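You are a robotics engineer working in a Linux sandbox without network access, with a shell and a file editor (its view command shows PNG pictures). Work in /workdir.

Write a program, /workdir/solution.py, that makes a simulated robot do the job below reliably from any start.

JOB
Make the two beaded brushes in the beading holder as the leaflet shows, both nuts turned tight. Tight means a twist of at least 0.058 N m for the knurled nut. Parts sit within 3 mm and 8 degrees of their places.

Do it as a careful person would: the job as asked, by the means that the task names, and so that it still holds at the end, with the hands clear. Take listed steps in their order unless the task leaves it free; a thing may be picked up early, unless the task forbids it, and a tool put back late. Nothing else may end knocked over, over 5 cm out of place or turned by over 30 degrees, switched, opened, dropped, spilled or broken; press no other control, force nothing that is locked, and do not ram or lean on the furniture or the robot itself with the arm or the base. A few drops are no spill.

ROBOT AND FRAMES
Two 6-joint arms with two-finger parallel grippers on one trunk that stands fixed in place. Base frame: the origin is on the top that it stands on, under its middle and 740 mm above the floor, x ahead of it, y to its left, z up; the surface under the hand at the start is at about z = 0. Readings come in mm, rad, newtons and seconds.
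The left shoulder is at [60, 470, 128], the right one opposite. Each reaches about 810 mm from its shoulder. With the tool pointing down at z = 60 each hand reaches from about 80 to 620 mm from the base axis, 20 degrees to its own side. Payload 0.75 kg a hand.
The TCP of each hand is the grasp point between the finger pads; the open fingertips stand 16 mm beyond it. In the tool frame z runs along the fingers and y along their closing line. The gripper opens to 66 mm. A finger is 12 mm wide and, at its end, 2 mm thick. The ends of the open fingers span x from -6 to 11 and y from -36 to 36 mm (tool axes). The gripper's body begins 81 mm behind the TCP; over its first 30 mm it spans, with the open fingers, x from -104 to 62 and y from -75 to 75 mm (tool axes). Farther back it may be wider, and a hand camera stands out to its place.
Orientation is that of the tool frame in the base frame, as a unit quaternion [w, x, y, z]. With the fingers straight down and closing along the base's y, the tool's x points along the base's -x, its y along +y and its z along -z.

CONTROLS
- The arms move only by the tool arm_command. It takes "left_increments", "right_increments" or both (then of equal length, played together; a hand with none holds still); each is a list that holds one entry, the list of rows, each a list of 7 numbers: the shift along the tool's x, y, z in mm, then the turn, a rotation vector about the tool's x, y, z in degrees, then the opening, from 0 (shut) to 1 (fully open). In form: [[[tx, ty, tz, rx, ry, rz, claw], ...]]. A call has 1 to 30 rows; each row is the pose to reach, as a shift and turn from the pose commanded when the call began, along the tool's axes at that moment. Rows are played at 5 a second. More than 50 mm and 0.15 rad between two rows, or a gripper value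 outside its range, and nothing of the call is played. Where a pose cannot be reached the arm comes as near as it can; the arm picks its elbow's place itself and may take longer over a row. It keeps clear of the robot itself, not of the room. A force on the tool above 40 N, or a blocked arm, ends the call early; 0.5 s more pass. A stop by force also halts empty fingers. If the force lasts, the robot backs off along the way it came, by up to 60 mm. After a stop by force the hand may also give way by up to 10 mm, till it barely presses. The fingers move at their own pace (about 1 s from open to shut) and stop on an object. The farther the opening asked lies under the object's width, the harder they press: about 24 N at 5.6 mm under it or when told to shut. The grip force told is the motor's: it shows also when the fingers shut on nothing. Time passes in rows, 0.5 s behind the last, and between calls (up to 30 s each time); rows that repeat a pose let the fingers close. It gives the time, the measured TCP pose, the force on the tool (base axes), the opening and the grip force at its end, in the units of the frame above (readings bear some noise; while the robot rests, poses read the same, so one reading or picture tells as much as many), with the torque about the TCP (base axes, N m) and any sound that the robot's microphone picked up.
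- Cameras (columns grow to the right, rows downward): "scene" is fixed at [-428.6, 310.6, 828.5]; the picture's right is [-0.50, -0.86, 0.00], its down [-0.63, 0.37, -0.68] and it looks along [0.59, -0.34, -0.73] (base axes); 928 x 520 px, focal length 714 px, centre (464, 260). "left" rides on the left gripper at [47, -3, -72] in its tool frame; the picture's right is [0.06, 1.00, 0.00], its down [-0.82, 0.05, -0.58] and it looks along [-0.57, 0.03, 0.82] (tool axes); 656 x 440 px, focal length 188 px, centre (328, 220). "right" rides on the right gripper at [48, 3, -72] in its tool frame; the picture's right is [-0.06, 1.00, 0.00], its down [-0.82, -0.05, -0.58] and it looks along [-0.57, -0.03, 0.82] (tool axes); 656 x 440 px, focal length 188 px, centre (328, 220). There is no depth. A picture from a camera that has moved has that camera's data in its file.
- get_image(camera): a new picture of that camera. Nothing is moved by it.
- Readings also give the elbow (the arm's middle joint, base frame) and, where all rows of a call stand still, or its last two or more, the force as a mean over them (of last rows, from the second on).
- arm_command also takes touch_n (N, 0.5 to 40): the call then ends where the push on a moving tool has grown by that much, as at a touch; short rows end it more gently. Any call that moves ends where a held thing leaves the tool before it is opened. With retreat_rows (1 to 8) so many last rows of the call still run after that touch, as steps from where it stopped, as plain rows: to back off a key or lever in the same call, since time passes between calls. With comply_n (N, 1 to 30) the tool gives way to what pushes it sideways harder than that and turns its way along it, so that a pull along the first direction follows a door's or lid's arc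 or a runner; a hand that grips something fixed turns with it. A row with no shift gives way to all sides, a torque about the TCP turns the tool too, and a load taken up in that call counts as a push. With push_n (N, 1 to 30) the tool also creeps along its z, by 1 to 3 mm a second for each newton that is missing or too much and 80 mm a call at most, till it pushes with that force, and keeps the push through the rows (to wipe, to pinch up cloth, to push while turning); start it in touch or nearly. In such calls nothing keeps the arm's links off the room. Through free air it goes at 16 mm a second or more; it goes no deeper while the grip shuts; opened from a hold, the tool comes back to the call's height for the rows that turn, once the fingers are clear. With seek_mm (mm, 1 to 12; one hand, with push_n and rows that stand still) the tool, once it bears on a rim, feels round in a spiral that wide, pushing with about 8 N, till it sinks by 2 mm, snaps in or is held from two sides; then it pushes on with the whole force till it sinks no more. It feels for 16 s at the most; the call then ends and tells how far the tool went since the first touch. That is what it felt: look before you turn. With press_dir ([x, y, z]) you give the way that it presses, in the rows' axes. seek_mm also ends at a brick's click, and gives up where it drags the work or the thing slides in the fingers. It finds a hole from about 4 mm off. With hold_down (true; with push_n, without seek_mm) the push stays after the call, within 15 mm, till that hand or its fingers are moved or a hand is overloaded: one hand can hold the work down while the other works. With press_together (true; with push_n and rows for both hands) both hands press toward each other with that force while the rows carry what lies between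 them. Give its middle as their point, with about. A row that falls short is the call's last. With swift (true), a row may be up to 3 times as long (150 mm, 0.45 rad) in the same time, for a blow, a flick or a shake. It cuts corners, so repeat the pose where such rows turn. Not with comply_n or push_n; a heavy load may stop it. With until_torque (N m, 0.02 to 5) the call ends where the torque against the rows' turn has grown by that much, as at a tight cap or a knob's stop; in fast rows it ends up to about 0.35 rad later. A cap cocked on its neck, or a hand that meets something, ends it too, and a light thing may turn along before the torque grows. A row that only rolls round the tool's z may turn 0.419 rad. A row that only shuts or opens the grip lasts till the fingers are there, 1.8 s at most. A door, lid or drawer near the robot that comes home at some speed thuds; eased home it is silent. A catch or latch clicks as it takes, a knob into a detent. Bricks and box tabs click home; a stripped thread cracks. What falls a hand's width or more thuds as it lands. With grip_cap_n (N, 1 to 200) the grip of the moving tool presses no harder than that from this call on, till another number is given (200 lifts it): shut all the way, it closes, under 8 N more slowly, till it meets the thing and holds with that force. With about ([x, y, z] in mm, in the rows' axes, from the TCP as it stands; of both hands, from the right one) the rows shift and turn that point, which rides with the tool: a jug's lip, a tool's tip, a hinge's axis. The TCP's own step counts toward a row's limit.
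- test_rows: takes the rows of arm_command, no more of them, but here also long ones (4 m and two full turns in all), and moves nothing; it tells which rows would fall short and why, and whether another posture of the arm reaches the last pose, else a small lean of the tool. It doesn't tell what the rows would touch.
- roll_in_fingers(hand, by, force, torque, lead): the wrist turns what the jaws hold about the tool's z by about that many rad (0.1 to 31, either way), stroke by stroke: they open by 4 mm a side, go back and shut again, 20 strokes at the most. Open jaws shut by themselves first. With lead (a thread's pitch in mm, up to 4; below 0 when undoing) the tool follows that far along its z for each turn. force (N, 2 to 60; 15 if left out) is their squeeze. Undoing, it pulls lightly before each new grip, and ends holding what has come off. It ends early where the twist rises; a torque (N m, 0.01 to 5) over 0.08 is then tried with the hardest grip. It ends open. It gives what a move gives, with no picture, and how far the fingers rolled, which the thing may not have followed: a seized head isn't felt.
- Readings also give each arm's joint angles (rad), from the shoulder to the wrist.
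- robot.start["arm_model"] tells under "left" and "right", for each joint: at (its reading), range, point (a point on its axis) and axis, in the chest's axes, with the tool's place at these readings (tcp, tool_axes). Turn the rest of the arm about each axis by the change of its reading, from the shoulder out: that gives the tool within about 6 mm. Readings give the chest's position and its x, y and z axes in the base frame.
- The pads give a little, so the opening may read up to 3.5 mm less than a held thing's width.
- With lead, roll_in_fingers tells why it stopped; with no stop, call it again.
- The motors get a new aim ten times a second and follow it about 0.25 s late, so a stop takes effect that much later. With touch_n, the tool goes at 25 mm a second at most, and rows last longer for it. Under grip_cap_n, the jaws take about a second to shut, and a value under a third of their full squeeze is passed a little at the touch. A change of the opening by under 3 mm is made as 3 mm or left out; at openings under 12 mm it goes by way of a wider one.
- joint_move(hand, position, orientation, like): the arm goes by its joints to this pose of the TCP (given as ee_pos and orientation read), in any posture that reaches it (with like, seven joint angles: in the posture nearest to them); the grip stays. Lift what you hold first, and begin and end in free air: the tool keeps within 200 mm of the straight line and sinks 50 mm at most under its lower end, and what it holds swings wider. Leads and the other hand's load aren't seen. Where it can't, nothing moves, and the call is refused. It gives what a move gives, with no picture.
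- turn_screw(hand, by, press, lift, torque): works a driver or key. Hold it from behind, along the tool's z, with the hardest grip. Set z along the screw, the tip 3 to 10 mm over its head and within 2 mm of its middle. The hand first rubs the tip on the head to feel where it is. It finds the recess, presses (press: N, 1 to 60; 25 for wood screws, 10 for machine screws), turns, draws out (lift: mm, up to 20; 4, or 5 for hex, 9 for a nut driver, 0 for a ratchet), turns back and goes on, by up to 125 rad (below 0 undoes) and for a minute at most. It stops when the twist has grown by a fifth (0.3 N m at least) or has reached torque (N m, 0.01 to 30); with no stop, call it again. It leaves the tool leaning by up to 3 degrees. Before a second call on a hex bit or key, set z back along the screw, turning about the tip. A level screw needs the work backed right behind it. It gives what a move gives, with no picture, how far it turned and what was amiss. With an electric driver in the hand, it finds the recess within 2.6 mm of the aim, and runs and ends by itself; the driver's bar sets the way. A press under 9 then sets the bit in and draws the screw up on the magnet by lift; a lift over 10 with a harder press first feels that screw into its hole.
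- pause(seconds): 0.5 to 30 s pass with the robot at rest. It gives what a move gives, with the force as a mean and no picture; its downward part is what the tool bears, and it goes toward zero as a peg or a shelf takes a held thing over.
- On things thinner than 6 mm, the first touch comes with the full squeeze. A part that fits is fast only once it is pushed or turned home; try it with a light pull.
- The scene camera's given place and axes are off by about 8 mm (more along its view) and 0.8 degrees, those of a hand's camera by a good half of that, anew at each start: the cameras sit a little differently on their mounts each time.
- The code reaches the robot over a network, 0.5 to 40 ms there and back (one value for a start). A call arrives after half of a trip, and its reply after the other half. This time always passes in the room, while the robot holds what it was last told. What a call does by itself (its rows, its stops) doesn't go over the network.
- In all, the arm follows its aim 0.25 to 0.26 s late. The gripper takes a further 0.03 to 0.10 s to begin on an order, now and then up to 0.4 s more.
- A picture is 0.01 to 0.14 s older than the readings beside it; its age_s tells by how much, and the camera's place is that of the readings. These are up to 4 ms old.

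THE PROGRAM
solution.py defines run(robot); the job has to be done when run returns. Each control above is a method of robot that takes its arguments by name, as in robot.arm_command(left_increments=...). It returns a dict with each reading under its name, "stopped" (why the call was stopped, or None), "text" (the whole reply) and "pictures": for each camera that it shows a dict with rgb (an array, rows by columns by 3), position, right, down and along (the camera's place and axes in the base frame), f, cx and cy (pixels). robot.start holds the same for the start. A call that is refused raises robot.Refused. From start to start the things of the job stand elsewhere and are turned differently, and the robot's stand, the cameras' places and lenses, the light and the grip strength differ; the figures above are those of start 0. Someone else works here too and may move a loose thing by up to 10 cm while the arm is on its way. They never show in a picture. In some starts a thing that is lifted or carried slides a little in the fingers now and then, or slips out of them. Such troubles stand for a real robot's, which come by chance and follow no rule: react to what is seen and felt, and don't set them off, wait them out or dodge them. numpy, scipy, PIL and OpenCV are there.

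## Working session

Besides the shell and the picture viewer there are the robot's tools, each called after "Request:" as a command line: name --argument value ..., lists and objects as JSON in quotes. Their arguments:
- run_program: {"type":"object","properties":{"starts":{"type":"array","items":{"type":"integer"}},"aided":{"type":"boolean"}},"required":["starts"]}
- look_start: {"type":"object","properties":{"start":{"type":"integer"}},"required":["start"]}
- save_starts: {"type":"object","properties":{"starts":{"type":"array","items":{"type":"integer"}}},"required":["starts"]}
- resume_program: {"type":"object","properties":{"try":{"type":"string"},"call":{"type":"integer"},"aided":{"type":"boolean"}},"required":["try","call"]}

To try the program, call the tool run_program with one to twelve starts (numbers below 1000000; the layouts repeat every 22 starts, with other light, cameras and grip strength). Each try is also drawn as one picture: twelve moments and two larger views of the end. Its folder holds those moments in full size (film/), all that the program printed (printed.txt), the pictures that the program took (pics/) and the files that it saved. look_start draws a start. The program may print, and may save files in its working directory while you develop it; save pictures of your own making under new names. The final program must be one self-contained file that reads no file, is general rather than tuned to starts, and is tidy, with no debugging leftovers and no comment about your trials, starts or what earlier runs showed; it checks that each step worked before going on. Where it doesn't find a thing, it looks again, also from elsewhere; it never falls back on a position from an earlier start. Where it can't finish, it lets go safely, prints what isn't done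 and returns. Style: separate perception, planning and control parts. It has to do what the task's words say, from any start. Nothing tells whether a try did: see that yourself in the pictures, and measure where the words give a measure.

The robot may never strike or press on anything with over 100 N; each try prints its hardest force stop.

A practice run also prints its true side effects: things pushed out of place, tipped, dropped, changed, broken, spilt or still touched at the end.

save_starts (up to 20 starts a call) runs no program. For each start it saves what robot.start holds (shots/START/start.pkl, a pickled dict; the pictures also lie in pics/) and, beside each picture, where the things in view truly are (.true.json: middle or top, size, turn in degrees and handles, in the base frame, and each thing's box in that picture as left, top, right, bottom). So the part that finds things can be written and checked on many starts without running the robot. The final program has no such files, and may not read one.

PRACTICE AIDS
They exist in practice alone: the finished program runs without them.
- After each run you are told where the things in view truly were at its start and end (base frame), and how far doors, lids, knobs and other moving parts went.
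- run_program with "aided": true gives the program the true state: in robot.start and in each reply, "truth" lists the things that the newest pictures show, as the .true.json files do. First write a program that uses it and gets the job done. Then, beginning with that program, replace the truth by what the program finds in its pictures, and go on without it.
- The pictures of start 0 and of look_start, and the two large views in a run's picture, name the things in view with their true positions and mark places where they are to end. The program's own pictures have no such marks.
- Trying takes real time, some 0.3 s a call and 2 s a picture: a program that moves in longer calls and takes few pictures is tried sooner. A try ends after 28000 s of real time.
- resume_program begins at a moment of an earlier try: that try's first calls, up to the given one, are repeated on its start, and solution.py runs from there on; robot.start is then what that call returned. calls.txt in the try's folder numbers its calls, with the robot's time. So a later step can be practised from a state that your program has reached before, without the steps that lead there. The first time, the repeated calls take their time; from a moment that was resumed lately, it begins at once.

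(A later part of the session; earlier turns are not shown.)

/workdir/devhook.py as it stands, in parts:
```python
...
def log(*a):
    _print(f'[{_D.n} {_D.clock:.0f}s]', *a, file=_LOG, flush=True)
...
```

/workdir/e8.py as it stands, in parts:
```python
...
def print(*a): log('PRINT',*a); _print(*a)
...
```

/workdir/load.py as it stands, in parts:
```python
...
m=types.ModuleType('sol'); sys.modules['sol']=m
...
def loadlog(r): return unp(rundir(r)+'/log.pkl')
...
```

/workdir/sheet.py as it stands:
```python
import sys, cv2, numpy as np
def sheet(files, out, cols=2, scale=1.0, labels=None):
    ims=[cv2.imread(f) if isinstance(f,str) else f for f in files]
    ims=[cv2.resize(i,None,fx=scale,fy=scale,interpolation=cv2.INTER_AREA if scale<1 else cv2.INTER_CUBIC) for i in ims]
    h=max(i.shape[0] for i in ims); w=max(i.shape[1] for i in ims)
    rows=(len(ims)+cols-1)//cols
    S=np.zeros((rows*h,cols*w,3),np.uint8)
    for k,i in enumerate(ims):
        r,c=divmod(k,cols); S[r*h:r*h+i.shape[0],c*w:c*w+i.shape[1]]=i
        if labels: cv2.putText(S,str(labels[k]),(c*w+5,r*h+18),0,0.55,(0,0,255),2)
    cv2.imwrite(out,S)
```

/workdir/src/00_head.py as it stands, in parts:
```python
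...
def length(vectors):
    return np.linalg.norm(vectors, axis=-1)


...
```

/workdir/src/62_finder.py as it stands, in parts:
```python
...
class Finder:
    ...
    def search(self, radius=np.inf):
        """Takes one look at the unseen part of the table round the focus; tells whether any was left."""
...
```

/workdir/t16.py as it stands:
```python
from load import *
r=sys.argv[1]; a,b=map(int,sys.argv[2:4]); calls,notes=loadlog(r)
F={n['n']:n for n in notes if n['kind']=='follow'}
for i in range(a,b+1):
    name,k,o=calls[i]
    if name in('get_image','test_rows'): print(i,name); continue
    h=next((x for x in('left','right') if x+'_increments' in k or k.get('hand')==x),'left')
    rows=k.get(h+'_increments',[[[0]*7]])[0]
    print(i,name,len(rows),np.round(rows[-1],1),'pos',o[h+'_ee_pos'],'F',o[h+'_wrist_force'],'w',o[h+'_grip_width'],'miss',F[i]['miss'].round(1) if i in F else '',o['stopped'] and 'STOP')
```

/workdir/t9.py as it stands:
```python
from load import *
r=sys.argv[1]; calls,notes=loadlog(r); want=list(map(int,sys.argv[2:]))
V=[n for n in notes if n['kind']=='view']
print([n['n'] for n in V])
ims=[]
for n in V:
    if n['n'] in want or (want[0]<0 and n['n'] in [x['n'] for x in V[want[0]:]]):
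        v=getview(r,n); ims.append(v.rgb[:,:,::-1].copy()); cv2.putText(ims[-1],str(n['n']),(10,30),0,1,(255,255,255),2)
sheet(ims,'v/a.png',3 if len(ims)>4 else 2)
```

```bash
cd /workdir && grep -v "TEXT\|search" runs/032_start118/log.txt | grep "PRINT Trouble with the teal" -B7 -A6 | cut -c1-175; echo; grep -v "search" runs/032_start128/log.txt | grep "PRINT Trouble" -B7 -A4 | cut -c1-260; echo; grep -v "search" runs/032_start123/log.txt | grep "PRINT The knurled" -B16 -A26 | cut -c1-150; echo;  grep "PRINT The white" -B7 -A5 runs/032_start121/log.txt | cut -c1-150
```

```text
[45 71s] stock [('brown contour brush', [161.0, -325.0, 26.0], 0.7), ('pink blush brush', [162.0, -248.0, 26.0], 0.69), ('pink round bead', [42.0, 100.0, 9.0], 0.86), ('red ro
[48 82s] inspect teal cube bead [92. 24.  8.] -> teal cube bead [92.4 25.1  7.9] q 1.03 no truth
[48 82s] == teal cube bead right cost 60 None take [96.8 26.2 20.5] yaw -15 slant 10 put [  28.2 -167.7   20.6] yaw -0 slant 10
[51 91s] again teal cube bead [92.1 24.4  7.9] o 0.80 b 1.00 no truth [-0.7 -0.3  0.  -0.  -0.  -0. ]
[55 95s] grip 0.0 18.6
[55 95s] PRINT Trouble with the teal cube bead: the fingers have missed the teal cube bead.
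[71 122s] inspect teal cube bead [92. 24.  8.] -> teal cube bead [92.8 23.9  7.9] q 0.97 no truth
[71 122s] == teal cube bead right cost 60 None take [97.2 25.1 20.5] yaw -15 slant 10 put [  28.2 -167.7   20.6] yaw -0 slant 10
[73 124s] again teal cube bead [92.1 23.6  7.9] o 0.80 b 1.00 no truth [-0.7  0.3  0.  -0.   0.  -2.3]
[77 129s] grip 0.0 15.2
[78 129s] held None w 15.2 blind: no truth
[80 130s] held None w 14.8 blind: no truth
[80 130s] PRINT Trouble with the teal cube bead: the teal cube bead lies badly in the fingers.
[83 135s] held None w 14.8 blind: no truth
[87 141s] CHECKPOINT prep call 87
[87 141s] CHECKPOINT left0 call 87
[89 143s] inspect pink blush brush [ 162. -248.   26.] -> pink blush brush [ 162.2 -248.5   25.9] q 0.73 no truth
[89 143s] == pink blush brush right cost 13 left take [ 193.  -248.5   32. ] yaw -2 slant 28 put [171.9  -9.9  98.4] yaw 175 slant 62
[91 146s] again pink blush brush [ 161.4 -248.9   25.7] o 0.65 b 0.00 no truth [ 0.2 -0.4 -0.8  0.3  0.2  0. ]

[45 70s] stock [('brown contour brush', [163.0, -219.0, 27.0], 0.68), ('pink blush brush', [163.0, -143.0, 27.0], 0.64), ('pink round bead', [231.0, 46.0, 9.0], 1.02), ('red round bead', [137.0, 329.0, 17.0], 1.1), ('blue round bead', [160.0, 382.0, 17.0], 1.1
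[47 77s] inspect white cube bead [ 97. -16.   8.] -> white cube bead [ 96.3 -15.3   7.9] q 1.08 no truth
[47 77s] == white cube bead left cost 72 None take [100.7 -16.4  20.5] yaw 15 slant 10 put [288.7 217.1  20.6] yaw 75 slant 10
[50 87s] again white cube bead [ 97.2 -16.8   7.9] o 0.62 b 1.00 no truth [-0.7 -1.7 -0.  -0.   0.  -1.8]
[55 92s] grip 0.0 19.2
[55 92s] PRINT Trouble with the white cube bead: the fingers have missed the white cube bead.
[73 123s] inspect white cube bead [ 97. -18.   8.] -> white cube bead [ 97.  -18.9   7.9] q 1.06 no truth
[73 123s] == white cube bead left cost 63 None take [101.5 -20.   20.5] yaw 15 slant 10 put [288.7 217.1  20.6] yaw 75 slant 10
[75 126s] again white cube bead [ 97.2 -17.6   7.9] o 0.60 b 1.00 no truth [ 1.   0.8  0.   0.   0.  -2.6]
[81 132s] grip 0.0 14.8
--
[274 398s] PROBE silver disc bead True [-0.4 -1.1  9.4] 2.7
[278 403s] mounted right 3 True no truth
[278 403s] CHECKPOINT left4 call 278
[280 408s] inspect purple barrel bead [  6. 324.  10.] -> purple barrel bead [  5.9 323.3  10. ] q 1.14 no truth
[280 408s] == purple barrel bead left cost 7 left take [  7.2 318.4  19.5] yaw -75 slant 6 put [168.8  92.5 135.5] yaw -45 slant 6
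[282 410s] again purple barrel bead [  6.2 322.   10. ] o 0.87 b 1.00 no truth [ 0.2 -1.3 -0.  -0.  -0.   0. ]
[284 411s] TEXT arm_command left hand out of reach, approached as far as the arm can: row 3 (row 3: the arm would meet the robot's body; short by 4.0 mm and 0.0 rad)
[284 411s] PRINT Trouble with the purple barrel bead: out of reach.
[289 416s] inspect purple barrel bead [  6. 322.  10.] -> purple barrel bead [  6.1 321.5  10. ] q 1.18 no truth
[289 416s] == purple barrel bead left cost 9 left take [  6.1 314.   17.8] yaw -90 slant 22 put [171.7  92.4 133.8] yaw -30 slant 22
[291 419s] again purple barrel bead [  6.2 322.4  10. ] o 0.87 b 1.00 no truth [ 0.   0.9 -0.  -0.  -0.  -0. ]
[296 423s] grip 0.0 15.6

[435 672s]   roll -0.31 wrist -1.59 twist -0.05
[439 674s] along False []
[444 684s] cube 2 skew -2.1 []
[444 684s] CHECKPOINT right5 call 444
[449 696s] inspect knurled nut [ 206. -400.    9.] -> knurled nut [ 206.6 -399.9    8.3] q 1.11 no truth
[449 696s] == knurled nut right cost 12 right take [ 206.7 -399.9   18.3] yaw 60 slant 0 put [163.1   7.4 154.5] yaw 120 slant 0
[452 703s] again knurled nut [ 206.5 -399.8    8.5] o 0.80 b 1.00 no truth [-0.1  0.2  0.2 -0.   0.  -0. ]
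[457 708s] grip 0.0 16.6
[458 708s] held [ 1.2 -0.  -1.3  0.1 -0.2  0. ] w 16.6 blind: no truth
[460 710s] held [ 1.1 -0.  -1.8  0.1 -1.8 -0. ] w 16.6 blind: no truth
[463 717s] held [ 1.2 -0.  -2.  -0.  -1.8 -0. ] w 16.6 blind: no truth
[463 717s] offset [ 0.7  0.6 -0.1]
[468 722s] PROBE knurled nut True [-6.5 -1.9  3.5] 13.5
[469 728s]   roll 5.31 wrist 2.74 twist 0.03
[472 729s] along False []
[473 729s] held [-5.  -0.2  4.1 -0.1 -3.9  0. ] w 15.8 blind: no truth
[473 729s] PRINT The knurled nut seems to have slid in the fingers.
[478 744s] held [ 0.2 -0.  -0.3 -0.1 -4.1 -0. ] w 15.8 blind: no truth
[478 744s] offset [-0.2 -0.1 -0. ]
[483 749s] PROBE knurled nut True [-0.4 -1.8  7.1] 16.2
[484 754s]   roll 5.58 wrist 2.74 twist 0.0
[487 756s] along True []
[491 760s] mounted right 5 False no truth
[493 762s] mounted right 5 False no truth
[497 772s] mounted right 5 False no truth
[505 786s] inspect knurled nut [166.  65.  76.] -> knurled nut [164.5  64.4  76.2] q 0.68 no truth
[505 786s] == knurled nut left cost 39 right take [164.5  64.4  86.2] yaw 75 slant 0 put [163.1   7.4 154.5] yaw 75 slant 0
[508 799s] again knurled nut [165.3  65.5  76.1] o 0.28 b 0.50 no truth [ 0.8  1.1 -0.  -0.  -0.  -0. ]
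[512 802s] grip 0.0 16.3
[513 802s] held None w 16.3 blind: no truth
[515 804s] held [ 0.1 -0.4 -2.9  0.   6.4  0. ] w 16.3 blind: no truth
[517 807s] held [ 0.1 -0.6 -2.3  0.1  2.6 -0. ] w 16.3 blind: no truth
[517 807s] offset [ 0.2 -0.6 -0.1]
[519 810s] PROBE knurled nut True [0.3 1.7 4.1] 14.5
[520 815s]   roll 5.44 wrist 2.75 twist 0.01
[523 816s] along False []
[524 816s] held [ 0.9 -0.1 -5.1 -0.   4.6  0. ] w 15.8 blind: no truth
[529 831s] held [-0.6 -0.8 -2.6  0.   3.5 -0. ] w 15.8 blind: no truth
[529 831s] offset [-0.1 -0.5 -0. ]
[532 835s] PROBE knurled nut True [0.  0.2 4.3] 3.3
[533 840s]   roll 5.44 wrist 2.74 twist -0.01
[536 841s] along False []
[537 841s] held [ 0.3  0.  -4.5  0.   2.9  0. ] w 15.8 blind: no truth

[216 317s] CHECKPOINT left3 call 216
[219 324s] inspect white cube bead [379. 206.   8.] -> white cube bead [378.1 207.1   7.9] q 1.04 no truth
[219 324s] == white cube bead left cost 6 left take [380.7 212.7  17.5] yaw 65 slant 12 put [169.9  -9.  117.7] yaw -0 slant 12
[221 326s] again white cube bead [377.9 206.1   7.9] o 0.63 b 1.00 no truth [ 0.3 -1.   0.   0.  -0.   1. ]
[227 331s] grip 0.0 14.9
[228 331s] held [ -2.9   0.1   1.2   0.1 -11.4  -0. ] w 14.9 blind: no truth
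[230 333s] held [-2.   0.2  3.2  0.1  3.6  0.2] w 14.9 blind: no truth
[230 333s] PRINT The white cube bead seems to have slid in the fingers.
[232 337s] held [-1.4  0.1 -1.3 -0.1  1.3  0.2] w 14.9 blind: no truth
[232 337s] offset [-3.1  0.3  0. ]
[236 342s] PROBE white cube bead True [ 0.5 -0.1  7.7] 0.8
[240 347s] mounted left 3 True no truth
[240 347s] CHECKPOINT right3 call 240
```

```bash
cd /workdir && python t16.py 032_start123 462 490; python t9.py 032_start123 463 470 472 473 478 485 487 491 508 >/dev/null; grep -v "search" runs/032_start123/log.txt | grep "PRINT Trouble with the knurled nut: the nut doesn" -B3 -A22 | cut -c1-170
```

```text
462 arm_command 16 [-205.2  -98.9  -17.4   -0.7   -1.2  -80.5    0. ] pos [160.2, 12.4, 180.2] F [-2.3, -12.5, -4.1] w 16.6 miss [ 1.8 -3.3  4.6] None
463 get_image
464 arm_command 4 [ 4.6 13.3 -3.2  0.6  2.5  2.9  0. ] pos [170.2, 10.9, 169.4] F [2.4, 13.7, 2.9] w 16.6 miss [-8.4 -1.9  1.2] None
465 arm_command 1 [ -7.8 -10.7  -0.3   0.7  -0.3  -1.2   0. ] pos [161.7, 12.0, 169.1] F [2.8, 13.1, 2.5] w 16.6 miss [ 0.2 -3.1  1.6] None
466 arm_command 1 [-0.1  7.8 -1.6 -0.9 -0.3 -0.9  0. ] pos [163.3, 8.9, 171.0] F [2.7, 12.7, 1.8] w 16.6 miss [-1.4 -0.  -0.3] None
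467 arm_command 1 [ 1.6 -5.6  9.2 -0.3 -0.4  0.8  0. ] pos [161.5, 8.6, 172.0] F [-1.7, -9.3, -4.0] w 16.6 miss [ 0.3  0.3 -1.4] None
468 arm_command 6 [ 3.1  8.  29.2 -0.6 -1.8  1.5  0. ] pos [168.3, 10.8, 161.2] F [1.5, 5.7, 13.5] w 16.1 miss [-6.5 -1.9 -3.5] None
469 arm_command 22 [  0.    0.    0.    0.    0.  304.2   0. ] pos [160.8, 12.0, 159.2] F [-2.7, 4.5, 14.9] w 15.8 miss  None
470 get_image
471 arm_command 4 [  7.1  -4.5 -34.9  -0.5   2.9  -1.3   0. ] pos [163.3, 13.5, 178.8] F [-2.5, -9.9, -4.3] w 15.8 miss [-2.5 -1.7 -6.6] None
472 get_image
473 get_image
474 arm_command 2 [ 1.9 -4.  -8.8  0.  -0.  -0.5  0. ] pos [162.0, 14.0, 185.6] F [-1.2, -7.7, -5.1] w 15.8 miss [-1.2 -2.2 -4.4] None
475 arm_command 21 [-24.6 -12.7 -54.7   0.9  -1.1 -96.8   0. ] pos [153.8, -15.2, 248.8] F [0.0, 1.6, 3.4] w 15.8 miss  None
476 arm_command 21 [  -9.4   11.9   35.9    0.7   -1.  -114.3    0. ] pos [158.8, 0.7, 214.1] F [2.0, 2.7, 3.8] w 15.8 miss  None
477 arm_command 21 [  -4.9   -9.8   34.7    0.6    1.  -108.5    0. ] pos [163.3, 12.9, 179.5] F [0.5, 1.0, 3.5] w 15.8 miss [-0.1 -1.7  6.3] None
478 get_image
479 arm_command 3 [  0.    7.7 -10.5   1.    2.7   2.1   0. ] pos [168.3, 11.0, 170.1] F [2.6, 12.3, 2.2] w 15.8 miss [-5.2  0.2  1.7] None
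480 arm_command 1 [-2.9 -7.3 -0.3  0.1  0.  -1.8  0. ] pos [162.0, 11.6, 171.1] F [3.0, 11.9, 2.0] w 15.8 miss [ 1.1 -0.5  0.7] None
481 arm_command 1 [ 1.9  6.2 -4.  -0.1 -0.   1.2  0. ] pos [165.9, 9.2, 170.9] F [0.4, 1.5, -3.4] w 15.8 miss [-2.8  2.   0.9] None
482 arm_command 1 [ 0.6 -5.8 -0.4  0.2  0.7 -0.3  0. ] pos [163.1, 10.6, 172.9] F [1.4, 5.3, -1.2] w 15.8 miss [-0.   0.5 -1.1] None
483 arm_command 6 [-4.1  3.6 41.9 -1.1 -3.4 -0.4  0. ] pos [163.5, 12.8, 158.7] F [2.2, 7.3, 16.2] w 15.8 miss [-0.4 -1.8  0.1] None
484 arm_command 23 [  0.    0.    0.    0.   -0.  319.5   0. ] pos [162.4, 12.1, 158.2] F [-1.2, 2.2, 12.0] w 15.8 miss  None
485 get_image
486 arm_command 4 [  4.6  -0.3 -44.1  -1.1   3.6  -0.9   0. ] pos [162.5, 14.1, 172.3] F [-0.5, -2.0, -5.1] w 15.8 miss [-0.1 -2.1 -1.1] None
487 get_image
488 arm_command 5 [-4.8 -2.3 32.   0.8 -2.   0.3  0. ] pos [162.4, 13.4, 158.9] F [1.9, 7.3, 7.6] w 15.8 miss [ 0.1 -1.4 -0.7] None
489 arm_command 1 [-0.   0.   0.   0.   0.   0.   0.7] pos [162.7, 12.6, 157.6] F [0.0, -0.8, -0.2] w 43.6 miss  None
490 arm_command 4 [  5.8   2.8 -26.5   0.3  -0.6  -0.7   0.7] pos [163.2, 13.3, 185.4] F [-2.1, -11.3, -4.5] w 43.6 miss [-0.8 -1.1  5.4] None
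[545 865s]   roll 5.43 wrist 2.74 twist 0.01
[548 866s] along False []
[549 866s] held [ 1.  -0.1 -5.4  0.1  4.5  0. ] w 15.8 blind: no truth
[550 867s] PRINT Trouble with the knurled nut: the nut doesn't catch the thread.
[553 872s] held [ 0.5 -0.1 -4.9  0.   1.7  0. ] w 15.8 blind: no truth
[563 890s] inspect knurled nut [ 23. 150.   9.] -> knurled nut [ 24.7 150.5   8.8] q 0.98 no truth
[563 890s] == knurled nut left cost 56 None take [ 21.6 155.7  19.3] yaw -60 slant 49 put [ 46.1 219.3  14.5] yaw -75 slant 41
[565 894s] again knurled nut [ 24.1 151.    8.6] o 0.77 b 1.00 no truth [ 0.2  0.3  0.7  1.6  0.  -0. ]
[569 898s] grip 0.0 16.3
[570 898s] held [-0.8  0.1 -0.8 -0.   1.1 -0. ] w 16.3 blind: no truth
[572 900s] held [ 0.3 -0.1  0.5  0.1  1.3  0.2] w 16.3 blind: no truth
[575 906s] held [ 1.   0.1 -1.1 -0.  -2.2 -0. ] w 16.3 blind: no truth
[583 918s] inspect knurled nut [ 43. 230.   9.] -> knurled nut [ 42.5 230.5   8.7] q 1.12 no truth
[583 918s] == knurled nut left cost 0 right take [ 42.5 230.5  18.7] yaw -165 slant 0 put [163.1   7.4 154.5] yaw -150 slant 0
[585 921s] again knurled nut [ 42.5 230.4   8.5] o 0.78 b 1.00 no truth [ 0.  -0.1 -0.2 -0.  -0.  -0. ]
[589 925s] grip 0.0 15.8
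[590 925s] held [-1.2  0.1 -1.1 -0.   0.2 -0. ] w 15.8 blind: no truth
[592 927s] held [ 1.5 -0.1 -1.9 -0.1 -0.4 -0. ] w 15.8 blind: no truth
[596 938s] held [ 0.6  0.1 -0.3  0.1  3.3 -0. ] w 15.8 blind: no truth
[596 938s] offset [ 0.5 -1.2 -0.1]
[601 944s] PROBE knurled nut True [0.1 0.8 4.6] 12.0
[602 949s]   roll 5.43 wrist 2.74 twist 0.01
[605 950s] along True []
[609 954s] mounted right 5 True no truth
[626 975s] grip 0.0 15.8
[627 984s]   roll 5.5 wrist 2.72 twist 0.02
```

View /workdir/v/a.png

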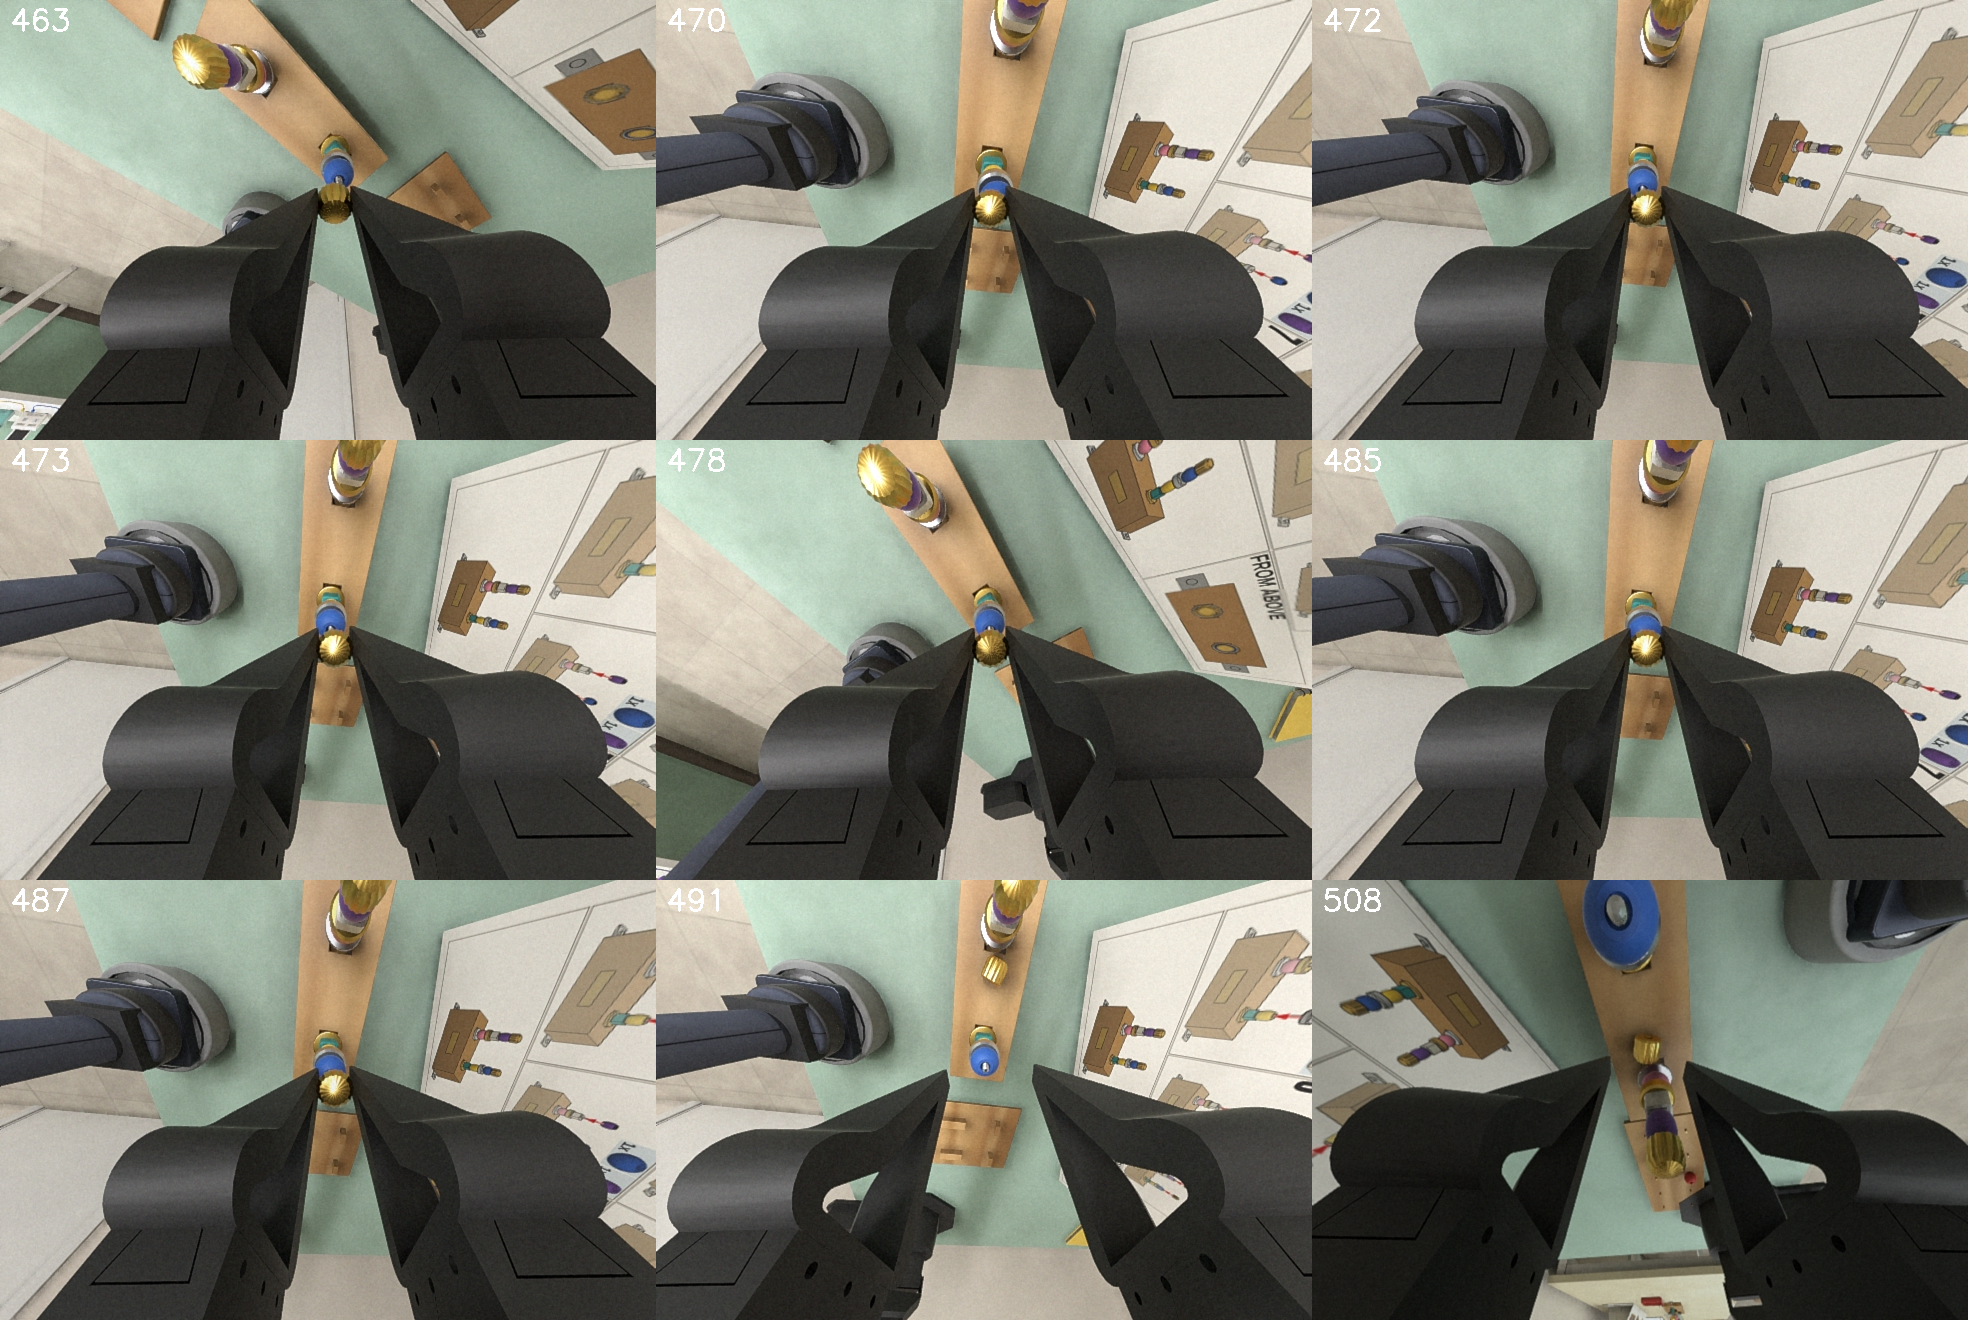

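```bash
cd /workdir && cat > t63.py <<'E'
from load import *
r=sys.argv[1]; a,b=map(int,sys.argv[2:4]); calls,notes=loadlog(r); prev={}
for n in notes:
    if n['kind']=='follow':
        if a<=n['n']<=b: print(n['n'],n['hand'][0],n['rows'],n['learn'],n['way'],'aim-read',((n['aim']-n['read'])*1e3).round().astype(int),'err',(n['err']*1e3).round().astype(int),'moved',((n['read']-prev.get(n['hand'],0))*1e3).round().astype(int))
        prev[n['hand']]=n['read']
E
python t63.py 032_start123 450 483; cat > t64.py <<'E'
from load import *
import re
rows=[]
for d in sorted(glob.glob('runs/027_*')+glob.glob('runs/032_*')):
    L=[np.array(list(map(float,m[1].split()))) for m in (re.search(r'PROBE .* \[(.*)\]',l) for l in open(d+'/log.txt')) if m]
    print(d[-8:],np.round([length(x[:2]) for x in L],1))
E
python t64.py
```

```text
451 r 27 True [-1 -1  1  1 -1 -1] aim-read [-26  -7  13  15 -16 -27] err [ -7  14  -2   4  -1 -10] moved [ -624  -397   219   410  -412 -3249]
454 r 5 True [-1  1  1  1 -1 -1] aim-read [-23  17  16  11 -22 -22] err [-2 15  1 -1 -7 -2] moved [  -3   92   59    5 -147   -7]
455 r 4 True [-1  1  1  0 -1 -1] aim-read [-28  17  14  14 -20 -30] err [ -6  12  -1   6  -3 -10] moved [  5  48  23  -7 -70   8]
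456 r 1 True [-1  1 -1  1 -1 -1] aim-read [-28  16  -3  18 -20 -31] err [-5  8  0  6 -2 -7] moved [-1  4 -2  1 -1 -3]
459 r 5 True [-1 -1 -1  1  1 -1] aim-read [-28  -7  -2  20 -10 -29] err [-1 10  3  3 -7  0] moved [  -4 -141  -85    2  226   -7]
462 r 33 True [ 1  1 -1  1  1 -1] aim-read [ -7 -19  13  11 -13  -7] err [ -2 -21  19  -6  -8  22] moved [  915   998 -1593     9   613 -1985]
464 r 4 True [-1 -1  1 -1 -1  1] aim-read [-14 -61  37   9 -28   0] err [ 13 -17  24   5  -9   2] moved [-16  -5  45 -12 -47  20]
465 r 1 True [ 1 -1  1  1 -1  1] aim-read [ -6 -56  24  12 -17  -2] err [ 0 -8  8 -3  5 -1] moved [ 14  -9  16   9 -14   3]
466 r 1 True [ 0 -1  1 -1  1 -1] aim-read [-11 -54  23   4  -7  -6] err [ 3  0  1 -1  1 20] moved [ -4  -8   7  -2   5 -21]
467 r 1 True [ 1  0  0 -1  0  1] aim-read [ -9 -27  14  11 -18   3] err [-3  1  3  6 -5  6] moved [ 6  0 -3 -7  6 14]
468 r 6 False [-1  1  1  1 -1  1] aim-read [-12  -7  43  13 -23  -4] err [12 -5 19  1 -5 -7] moved [-15   7  26   6 -43  12]
471 r 4 False [ 0  0 -1  0  1  0] aim-read [-11 -28  20  10 -19  -8] err [  5   0  22  -1 -12  -1] moved [   5   -3  -54   14   45 5301]
474 r 2 True [ 1  0 -1  0  1  0] aim-read [ -6 -28  11  11  -9  -4] err [ 2  0 14  0 -1  3] moved [  3   0 -23   0  20  -4]
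477 r 63 True [ 1  1  1 -1 -1 -1] aim-read [ -9 -22  36  13 -27  -7] err [ -2 -21  13   4  -9   9] moved [   12   -22    56   -38   -55 -5567]
479 r 3 True [-1 -1  1  1 -1  1] aim-read [-14 -61  34  14 -25  -4] err [10 -8  8  1 -4 -6] moved [-12 -13  52   3 -51  16]
480 r 1 True [ 1 -1  1  0 -1 -1] aim-read [-10 -57  29  12 -21 -13] err [-3 -1  0  1  1  1] moved [13 -7  8  0 -6 -7]
481 r 1 True [-1 -1  0  0  1  0] aim-read [-14 -58  17  11 -14   1] err [ 7 -1  0 -1 -6  7] moved [-10   0   0   2   7  -6]
482 r 1 True [ 1 -1  0 -1 -1  1] aim-read [ -9 -55  18  11 -23  -2] err [ 0  2  0  1 -2 -2] moved [ 7 -4 -1 -2 -4  9]
483 r 6 False [ 0  1  1  0 -1 -1] aim-read [-13 -10  36  13 -22  -4] err [ 0 -5  7  1  0  8] moved [  0   9  33   0 -44 -10]
start110 [0.1 0.9]
start111 [0.4 0.4 0.5 0.9 0.6 1.  1.  0.4 1.6 1.3 1.1 1. ]
start112 [1.1 0.1 0.1 0.7 0.4 0.7 0.2 0.7 0.7 0.1 1.8 1.6]
start113 [1.2 0.4 0.8 0.9 0.9 0.9 0.8]
start114 [1.9 0.8 0.4 1.5 1.4 1.  2.4 0.5 1.  1.2 1.1 0.7]
start115 [1.2 1.  2.2 1.4 1.3 0.5 0.7 0.9 1.2 0.1 0.1 1.2]
start116 [1.3 0.6 0.4 1.7 1.2 1.1 0.9 0.5 0.6 2.8 1.6 4.  0.7 0.1 0.4]
start117 [0.9 0.7 0.8 0.8 0.8 0.9 1.1 2.3 0.5 0.7 0.5 2.  2.9 0.2 1.8]
start118 [1.  0.6 1.3 1.1 0.5 0.4 0.5 0.8 0.7 0.4 0.6 0.8]
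start119 [0.3 0.9 0.5 0.4 0.6 0.9 0.6 0.4 0.5 0.8 0.9 1.9]
start120 [0.3 0.8 0.5 1.2 1.  0.2 1.5 1.1 1.3 1.6 0.5 2.2]
start121 [0.1 0.7 0.7 1.2 0.8 1.  0.5 0.8 0.3 0.6 1.6 1.2]
start122 [0.8 0.9 0.4 0.6 0.4 0.8 0.5 0.6 0.5 0.7 1.6 2. ]
start123 [0.7 0.9 0.7 0.4 1.1 0.6 0.8 1.1 0.3 0.7 1.7 6.8 1.8 1.7 0.2 2.1 0.8]
start124 [0.6 0.2 0.7 0.6 0.3 2.  0.5 0.5 0.7 0.3 1.4 2.1]
start125 [0.2 0.3 1.3 1.6 0.6 0.7 1.6 0.9 0.8 0.1 1.8 1.5]
start126 [0.2 0.6 0.2 0.7 0.2 0.3 0.4 0.3 0.4 0.4 0.6 0.7]
start127 [1.1 1.2 0.5 0.8 0.3 1.1 0.8 1.5 1.7 0.4 0.6 1.5]
start128 [0.6 0.4 0.9 0.7 0.7 0.5 0.7 1.2 1.  0.7 1.5 1. ]
start129 [1.3 1.6 1.1 0.7 0.5 0.8 0.9 1.8 1.1 0.1 1.6 0.4]
```

```bash
cd /workdir && ls && wc -l src/*.py && cat build.py && cat e8.py
```

```text
build.py
calib.pkl
cubes.pkl
devhook.py
dv.py
e1.py
e2.py
e3.py
e4.py
e5.py
e6.py
e7.py
e8.py
e9.py
ed.py
fx.pkl
kin.pkl
load.py
old
pics
plot.py
runs
sheet.py
shots
solution.py
src
start0
t1.py
t10.py
t11.py
t12.py
t13.py
t14.py
t15.py
t16.py
t17.py
t18.py
t19.py
t2.py
t20.py
t21.py
t22.py
t23.py
t24.py
t25.py
t26.py
t27.py
t28.py
t29.py
t3.py
t30.py
t31.py
t32.py
t33.py
t34.py
t35.py
t36.py
t37.py
t38.py
t39.py
t4.py
t40.py
t41.py
t42.py
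t43.py
t44.py
t45.py
t5.py
t50.py
t51.py
t52.py
t53.py
t54.py
t55.py
t56.py
t57.py
t58.py
t59.py
t6.py
t60.py
t61.py
t62.py
t63.py
t64.py
t7.py
t8.py
t9.py
v
x_self.py
x_skew.py
   167 src/00_head.py
   159 src/10_facts.py
   102 src/20_kinematics.py
   163 src/30_vision.py
   229 src/32_station.py
   289 src/34_parts.py
    69 src/35_stack.py
   156 src/36_stock.py
    81 src/38_layout.py
   187 src/40_paths.py
   159 src/42_grasps.py
   194 src/44_planner.py
   212 src/50_control.py
   108 src/60_bench.py
   120 src/62_finder.py
   231 src/64_handling.py
   164 src/66_nut.py
   132 src/68_job.py
  2922 total
"""python build.py [dev experiment file]"""
import glob, sys
text='\n\n'.join(open(f).read() for f in sorted(glob.glob('/workdir/src/*.py')))
if len(sys.argv)>1: text+=open('/workdir/devhook.py').read()+'\n'+''.join(open(f).read() for f in sys.argv[1:])
compile(text,'solution.py','exec'); open('/workdir/solution.py','w').write(text); print(len(text.split('\n')),'lines')
def show(T): return f'{place(T).round(1)} yaw {heading(-axis_of(T,0))/DEG:.0f} slant {180-slant(axis_of(T,2))/DEG:.0f}'
def g6(a,b): return (gap(a,b)*[1,1,1,57.3,57.3,57.3]).round(1)
def cur():
    for c in _D.calls[::-1]:
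        if c[0]=='get_image' : return c[2].get('truth') or []
    return []
def tru(kind,p,far=60):
    c=carry(p,[UP*8.5*(kind.shape is BRUSH)])[0]; T=[t for t in cur() if t['name'] in KINDS and length(c-t['centre'])<far]
    if not T: return 'no truth'
    t=min(T,key=lambda t:length(c-t['centre'])+8*(t['name']!=kind.name))
    return ('' if t['name']==kind.name else 'WRONG '+t['name'])+f" true-est {(t['centre']-c).round(1)} yaw {t['yaw']:.0f}/{heading(axis_of(p,0))/DEG:.0f} tilt {t['tilt']}/{slant(axis_of(p,2))/DEG:.0f}"
def ms(m): return 'None' if m is None else f'{m.kind.name} {place(m.pose).round(1)} o {m.outline:.2f} b {m.bore:.2f} {tru(m.kind,m.pose)}'
def stk(side,names=('brush','cube','nut')):
    p=place(_D.job.layout.seat(side,0))
    return [(t['name'][:5],round(t['centre'][2]),round(wrap(t['yaw'],90))) for t in cur() if t['name'] in KINDS and any(n in t['name'] for n in names) and length((t['centre']-p)[:2])<15]
G=globals()
def _insp(r,f,t):
    note('inspect',thing=t,result=copy(r)); log('inspect',t.kind.name,place(t.pose).round(),'->',r and f'{r.kind.name} {place(r.pose).round(1)} q {r.quality:.2f} {tru(r.kind,r.pose)}')
_wrap(Finder,'inspect',_insp)
_wrap(Finder,'search',lambda r,f,radius=0: log('search',r,f.focus.round(),f.coverage.seen.mean().round(2)))
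_wrap(Finder,'__init__',lambda r,f,*a: log('stock',[(t.kind.name,place(t.pose).round().tolist(),round(float(t.quality),2)) for t in f.stock.things]))
def _again(r,v,k,p,fl): note('again',thing=k,pose=p,floor=fl,match=r); log('again',ms(r),r and g6(p,r.pose))
_wrap(G,'find_again',_again)
def _held(r,v,k,g):
    a=_D.arm; note('held',thing=k,guess=g,pose=r,tool=a.tool); log('held',None if r is None else g6(shift(*place(g)),r@inverse(g)@shift(*place(g))),'w',a.width,'blind:',tru(k,a.tool@g))
_wrap(G,'find_held',_held)
_wrap(Arm,'look',lambda r,a:setattr(_D,'arm',a))
def _has(r,s,v,lv): note('mounted',side=s.side,level=lv,result=r); log('mounted',s.side,lv,r,tru(RECIPE[s.side][lv],s.seat(lv)))
_wrap(Stack,'has',_has)
_wrap(Stack,'offset',lambda r,s,*a: log('offset',r.round(1)))
def _along(r,s,a,b): note('along',side=s.side,station=s.station,result=r); log('along',r,stk(s.side))
_wrap(Stack,'comes_along',_along)
def _cm(r,s,vs): log('cube',len(vs),'skew',r and round(r/DEG,1),stk(s.side))
_wrap(Stack,'cube_skew',_cm)
_wrap(Handling,'__init__',lambda r,h,b,f,t,tr: log('==',t.kind.name,tr.hand,f'cost {tr.cost:.0f}',tr.target.side,'take',show(tr.take),'put',show(tr.put)))
_wrap(Handling,'sinks',lambda r,h,top,d,l: log('PROBE',h.kind.name,r,h.arm.miss(top).round(1),h.arm.reply[h.arm.name+'_wrist_force'][2]))
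_wrap(Planner,'cube_turning',lambda r,p,*a: log('== cube turning',a[0],round(a[1]/DEG),round(a[2]/DEG),r and (r.hand,round(r.cost),show(r.take),show(r.put))))
_wrap(Arm,'grip',lambda r,a,o,**k: log('grip',round(o,1),r) if o<13 else None)
def _roll(r,a,ang,per_row=.4,**k):
    if abs(ang)>.1:
        if per_row!=.4: log('  roll',round(ang,2),'wrist',a.wrist.round(2),'twist',a.twist().round(2))
    else: _D.tw.append(round(float(a.twist()),2))
_D.tw=[]
_wrap(Arm,'roll',_roll)
def _tw(r,s): log('twists',r,round(s.friction,3),_D.tw[-8:],len(_D.tw)); _D.tw=[]
_wrap(Screwing,'fine_stroke',_tw)
_wrap(Job,'prepare',lambda r,j: checkpoint(j,'prep'))
_wrap(Job,'__init__',lambda r,j,rb: setattr(_D,'job',j))
_old_step=Job.do_step
def _step(j,side,level):
    _D.job=j; checkpoint(j,f'{side}{level}'); _old_step(j,side,level)
Job.do_step=_step
def print(*a): log('PRINT',*a); _print(*a)
def dev_main(robot):
    if 'RESUME' not in G: return _real_run(robot)
    job=restore(RESUME); job.build(); job.withdraw(); print(job.report())
```

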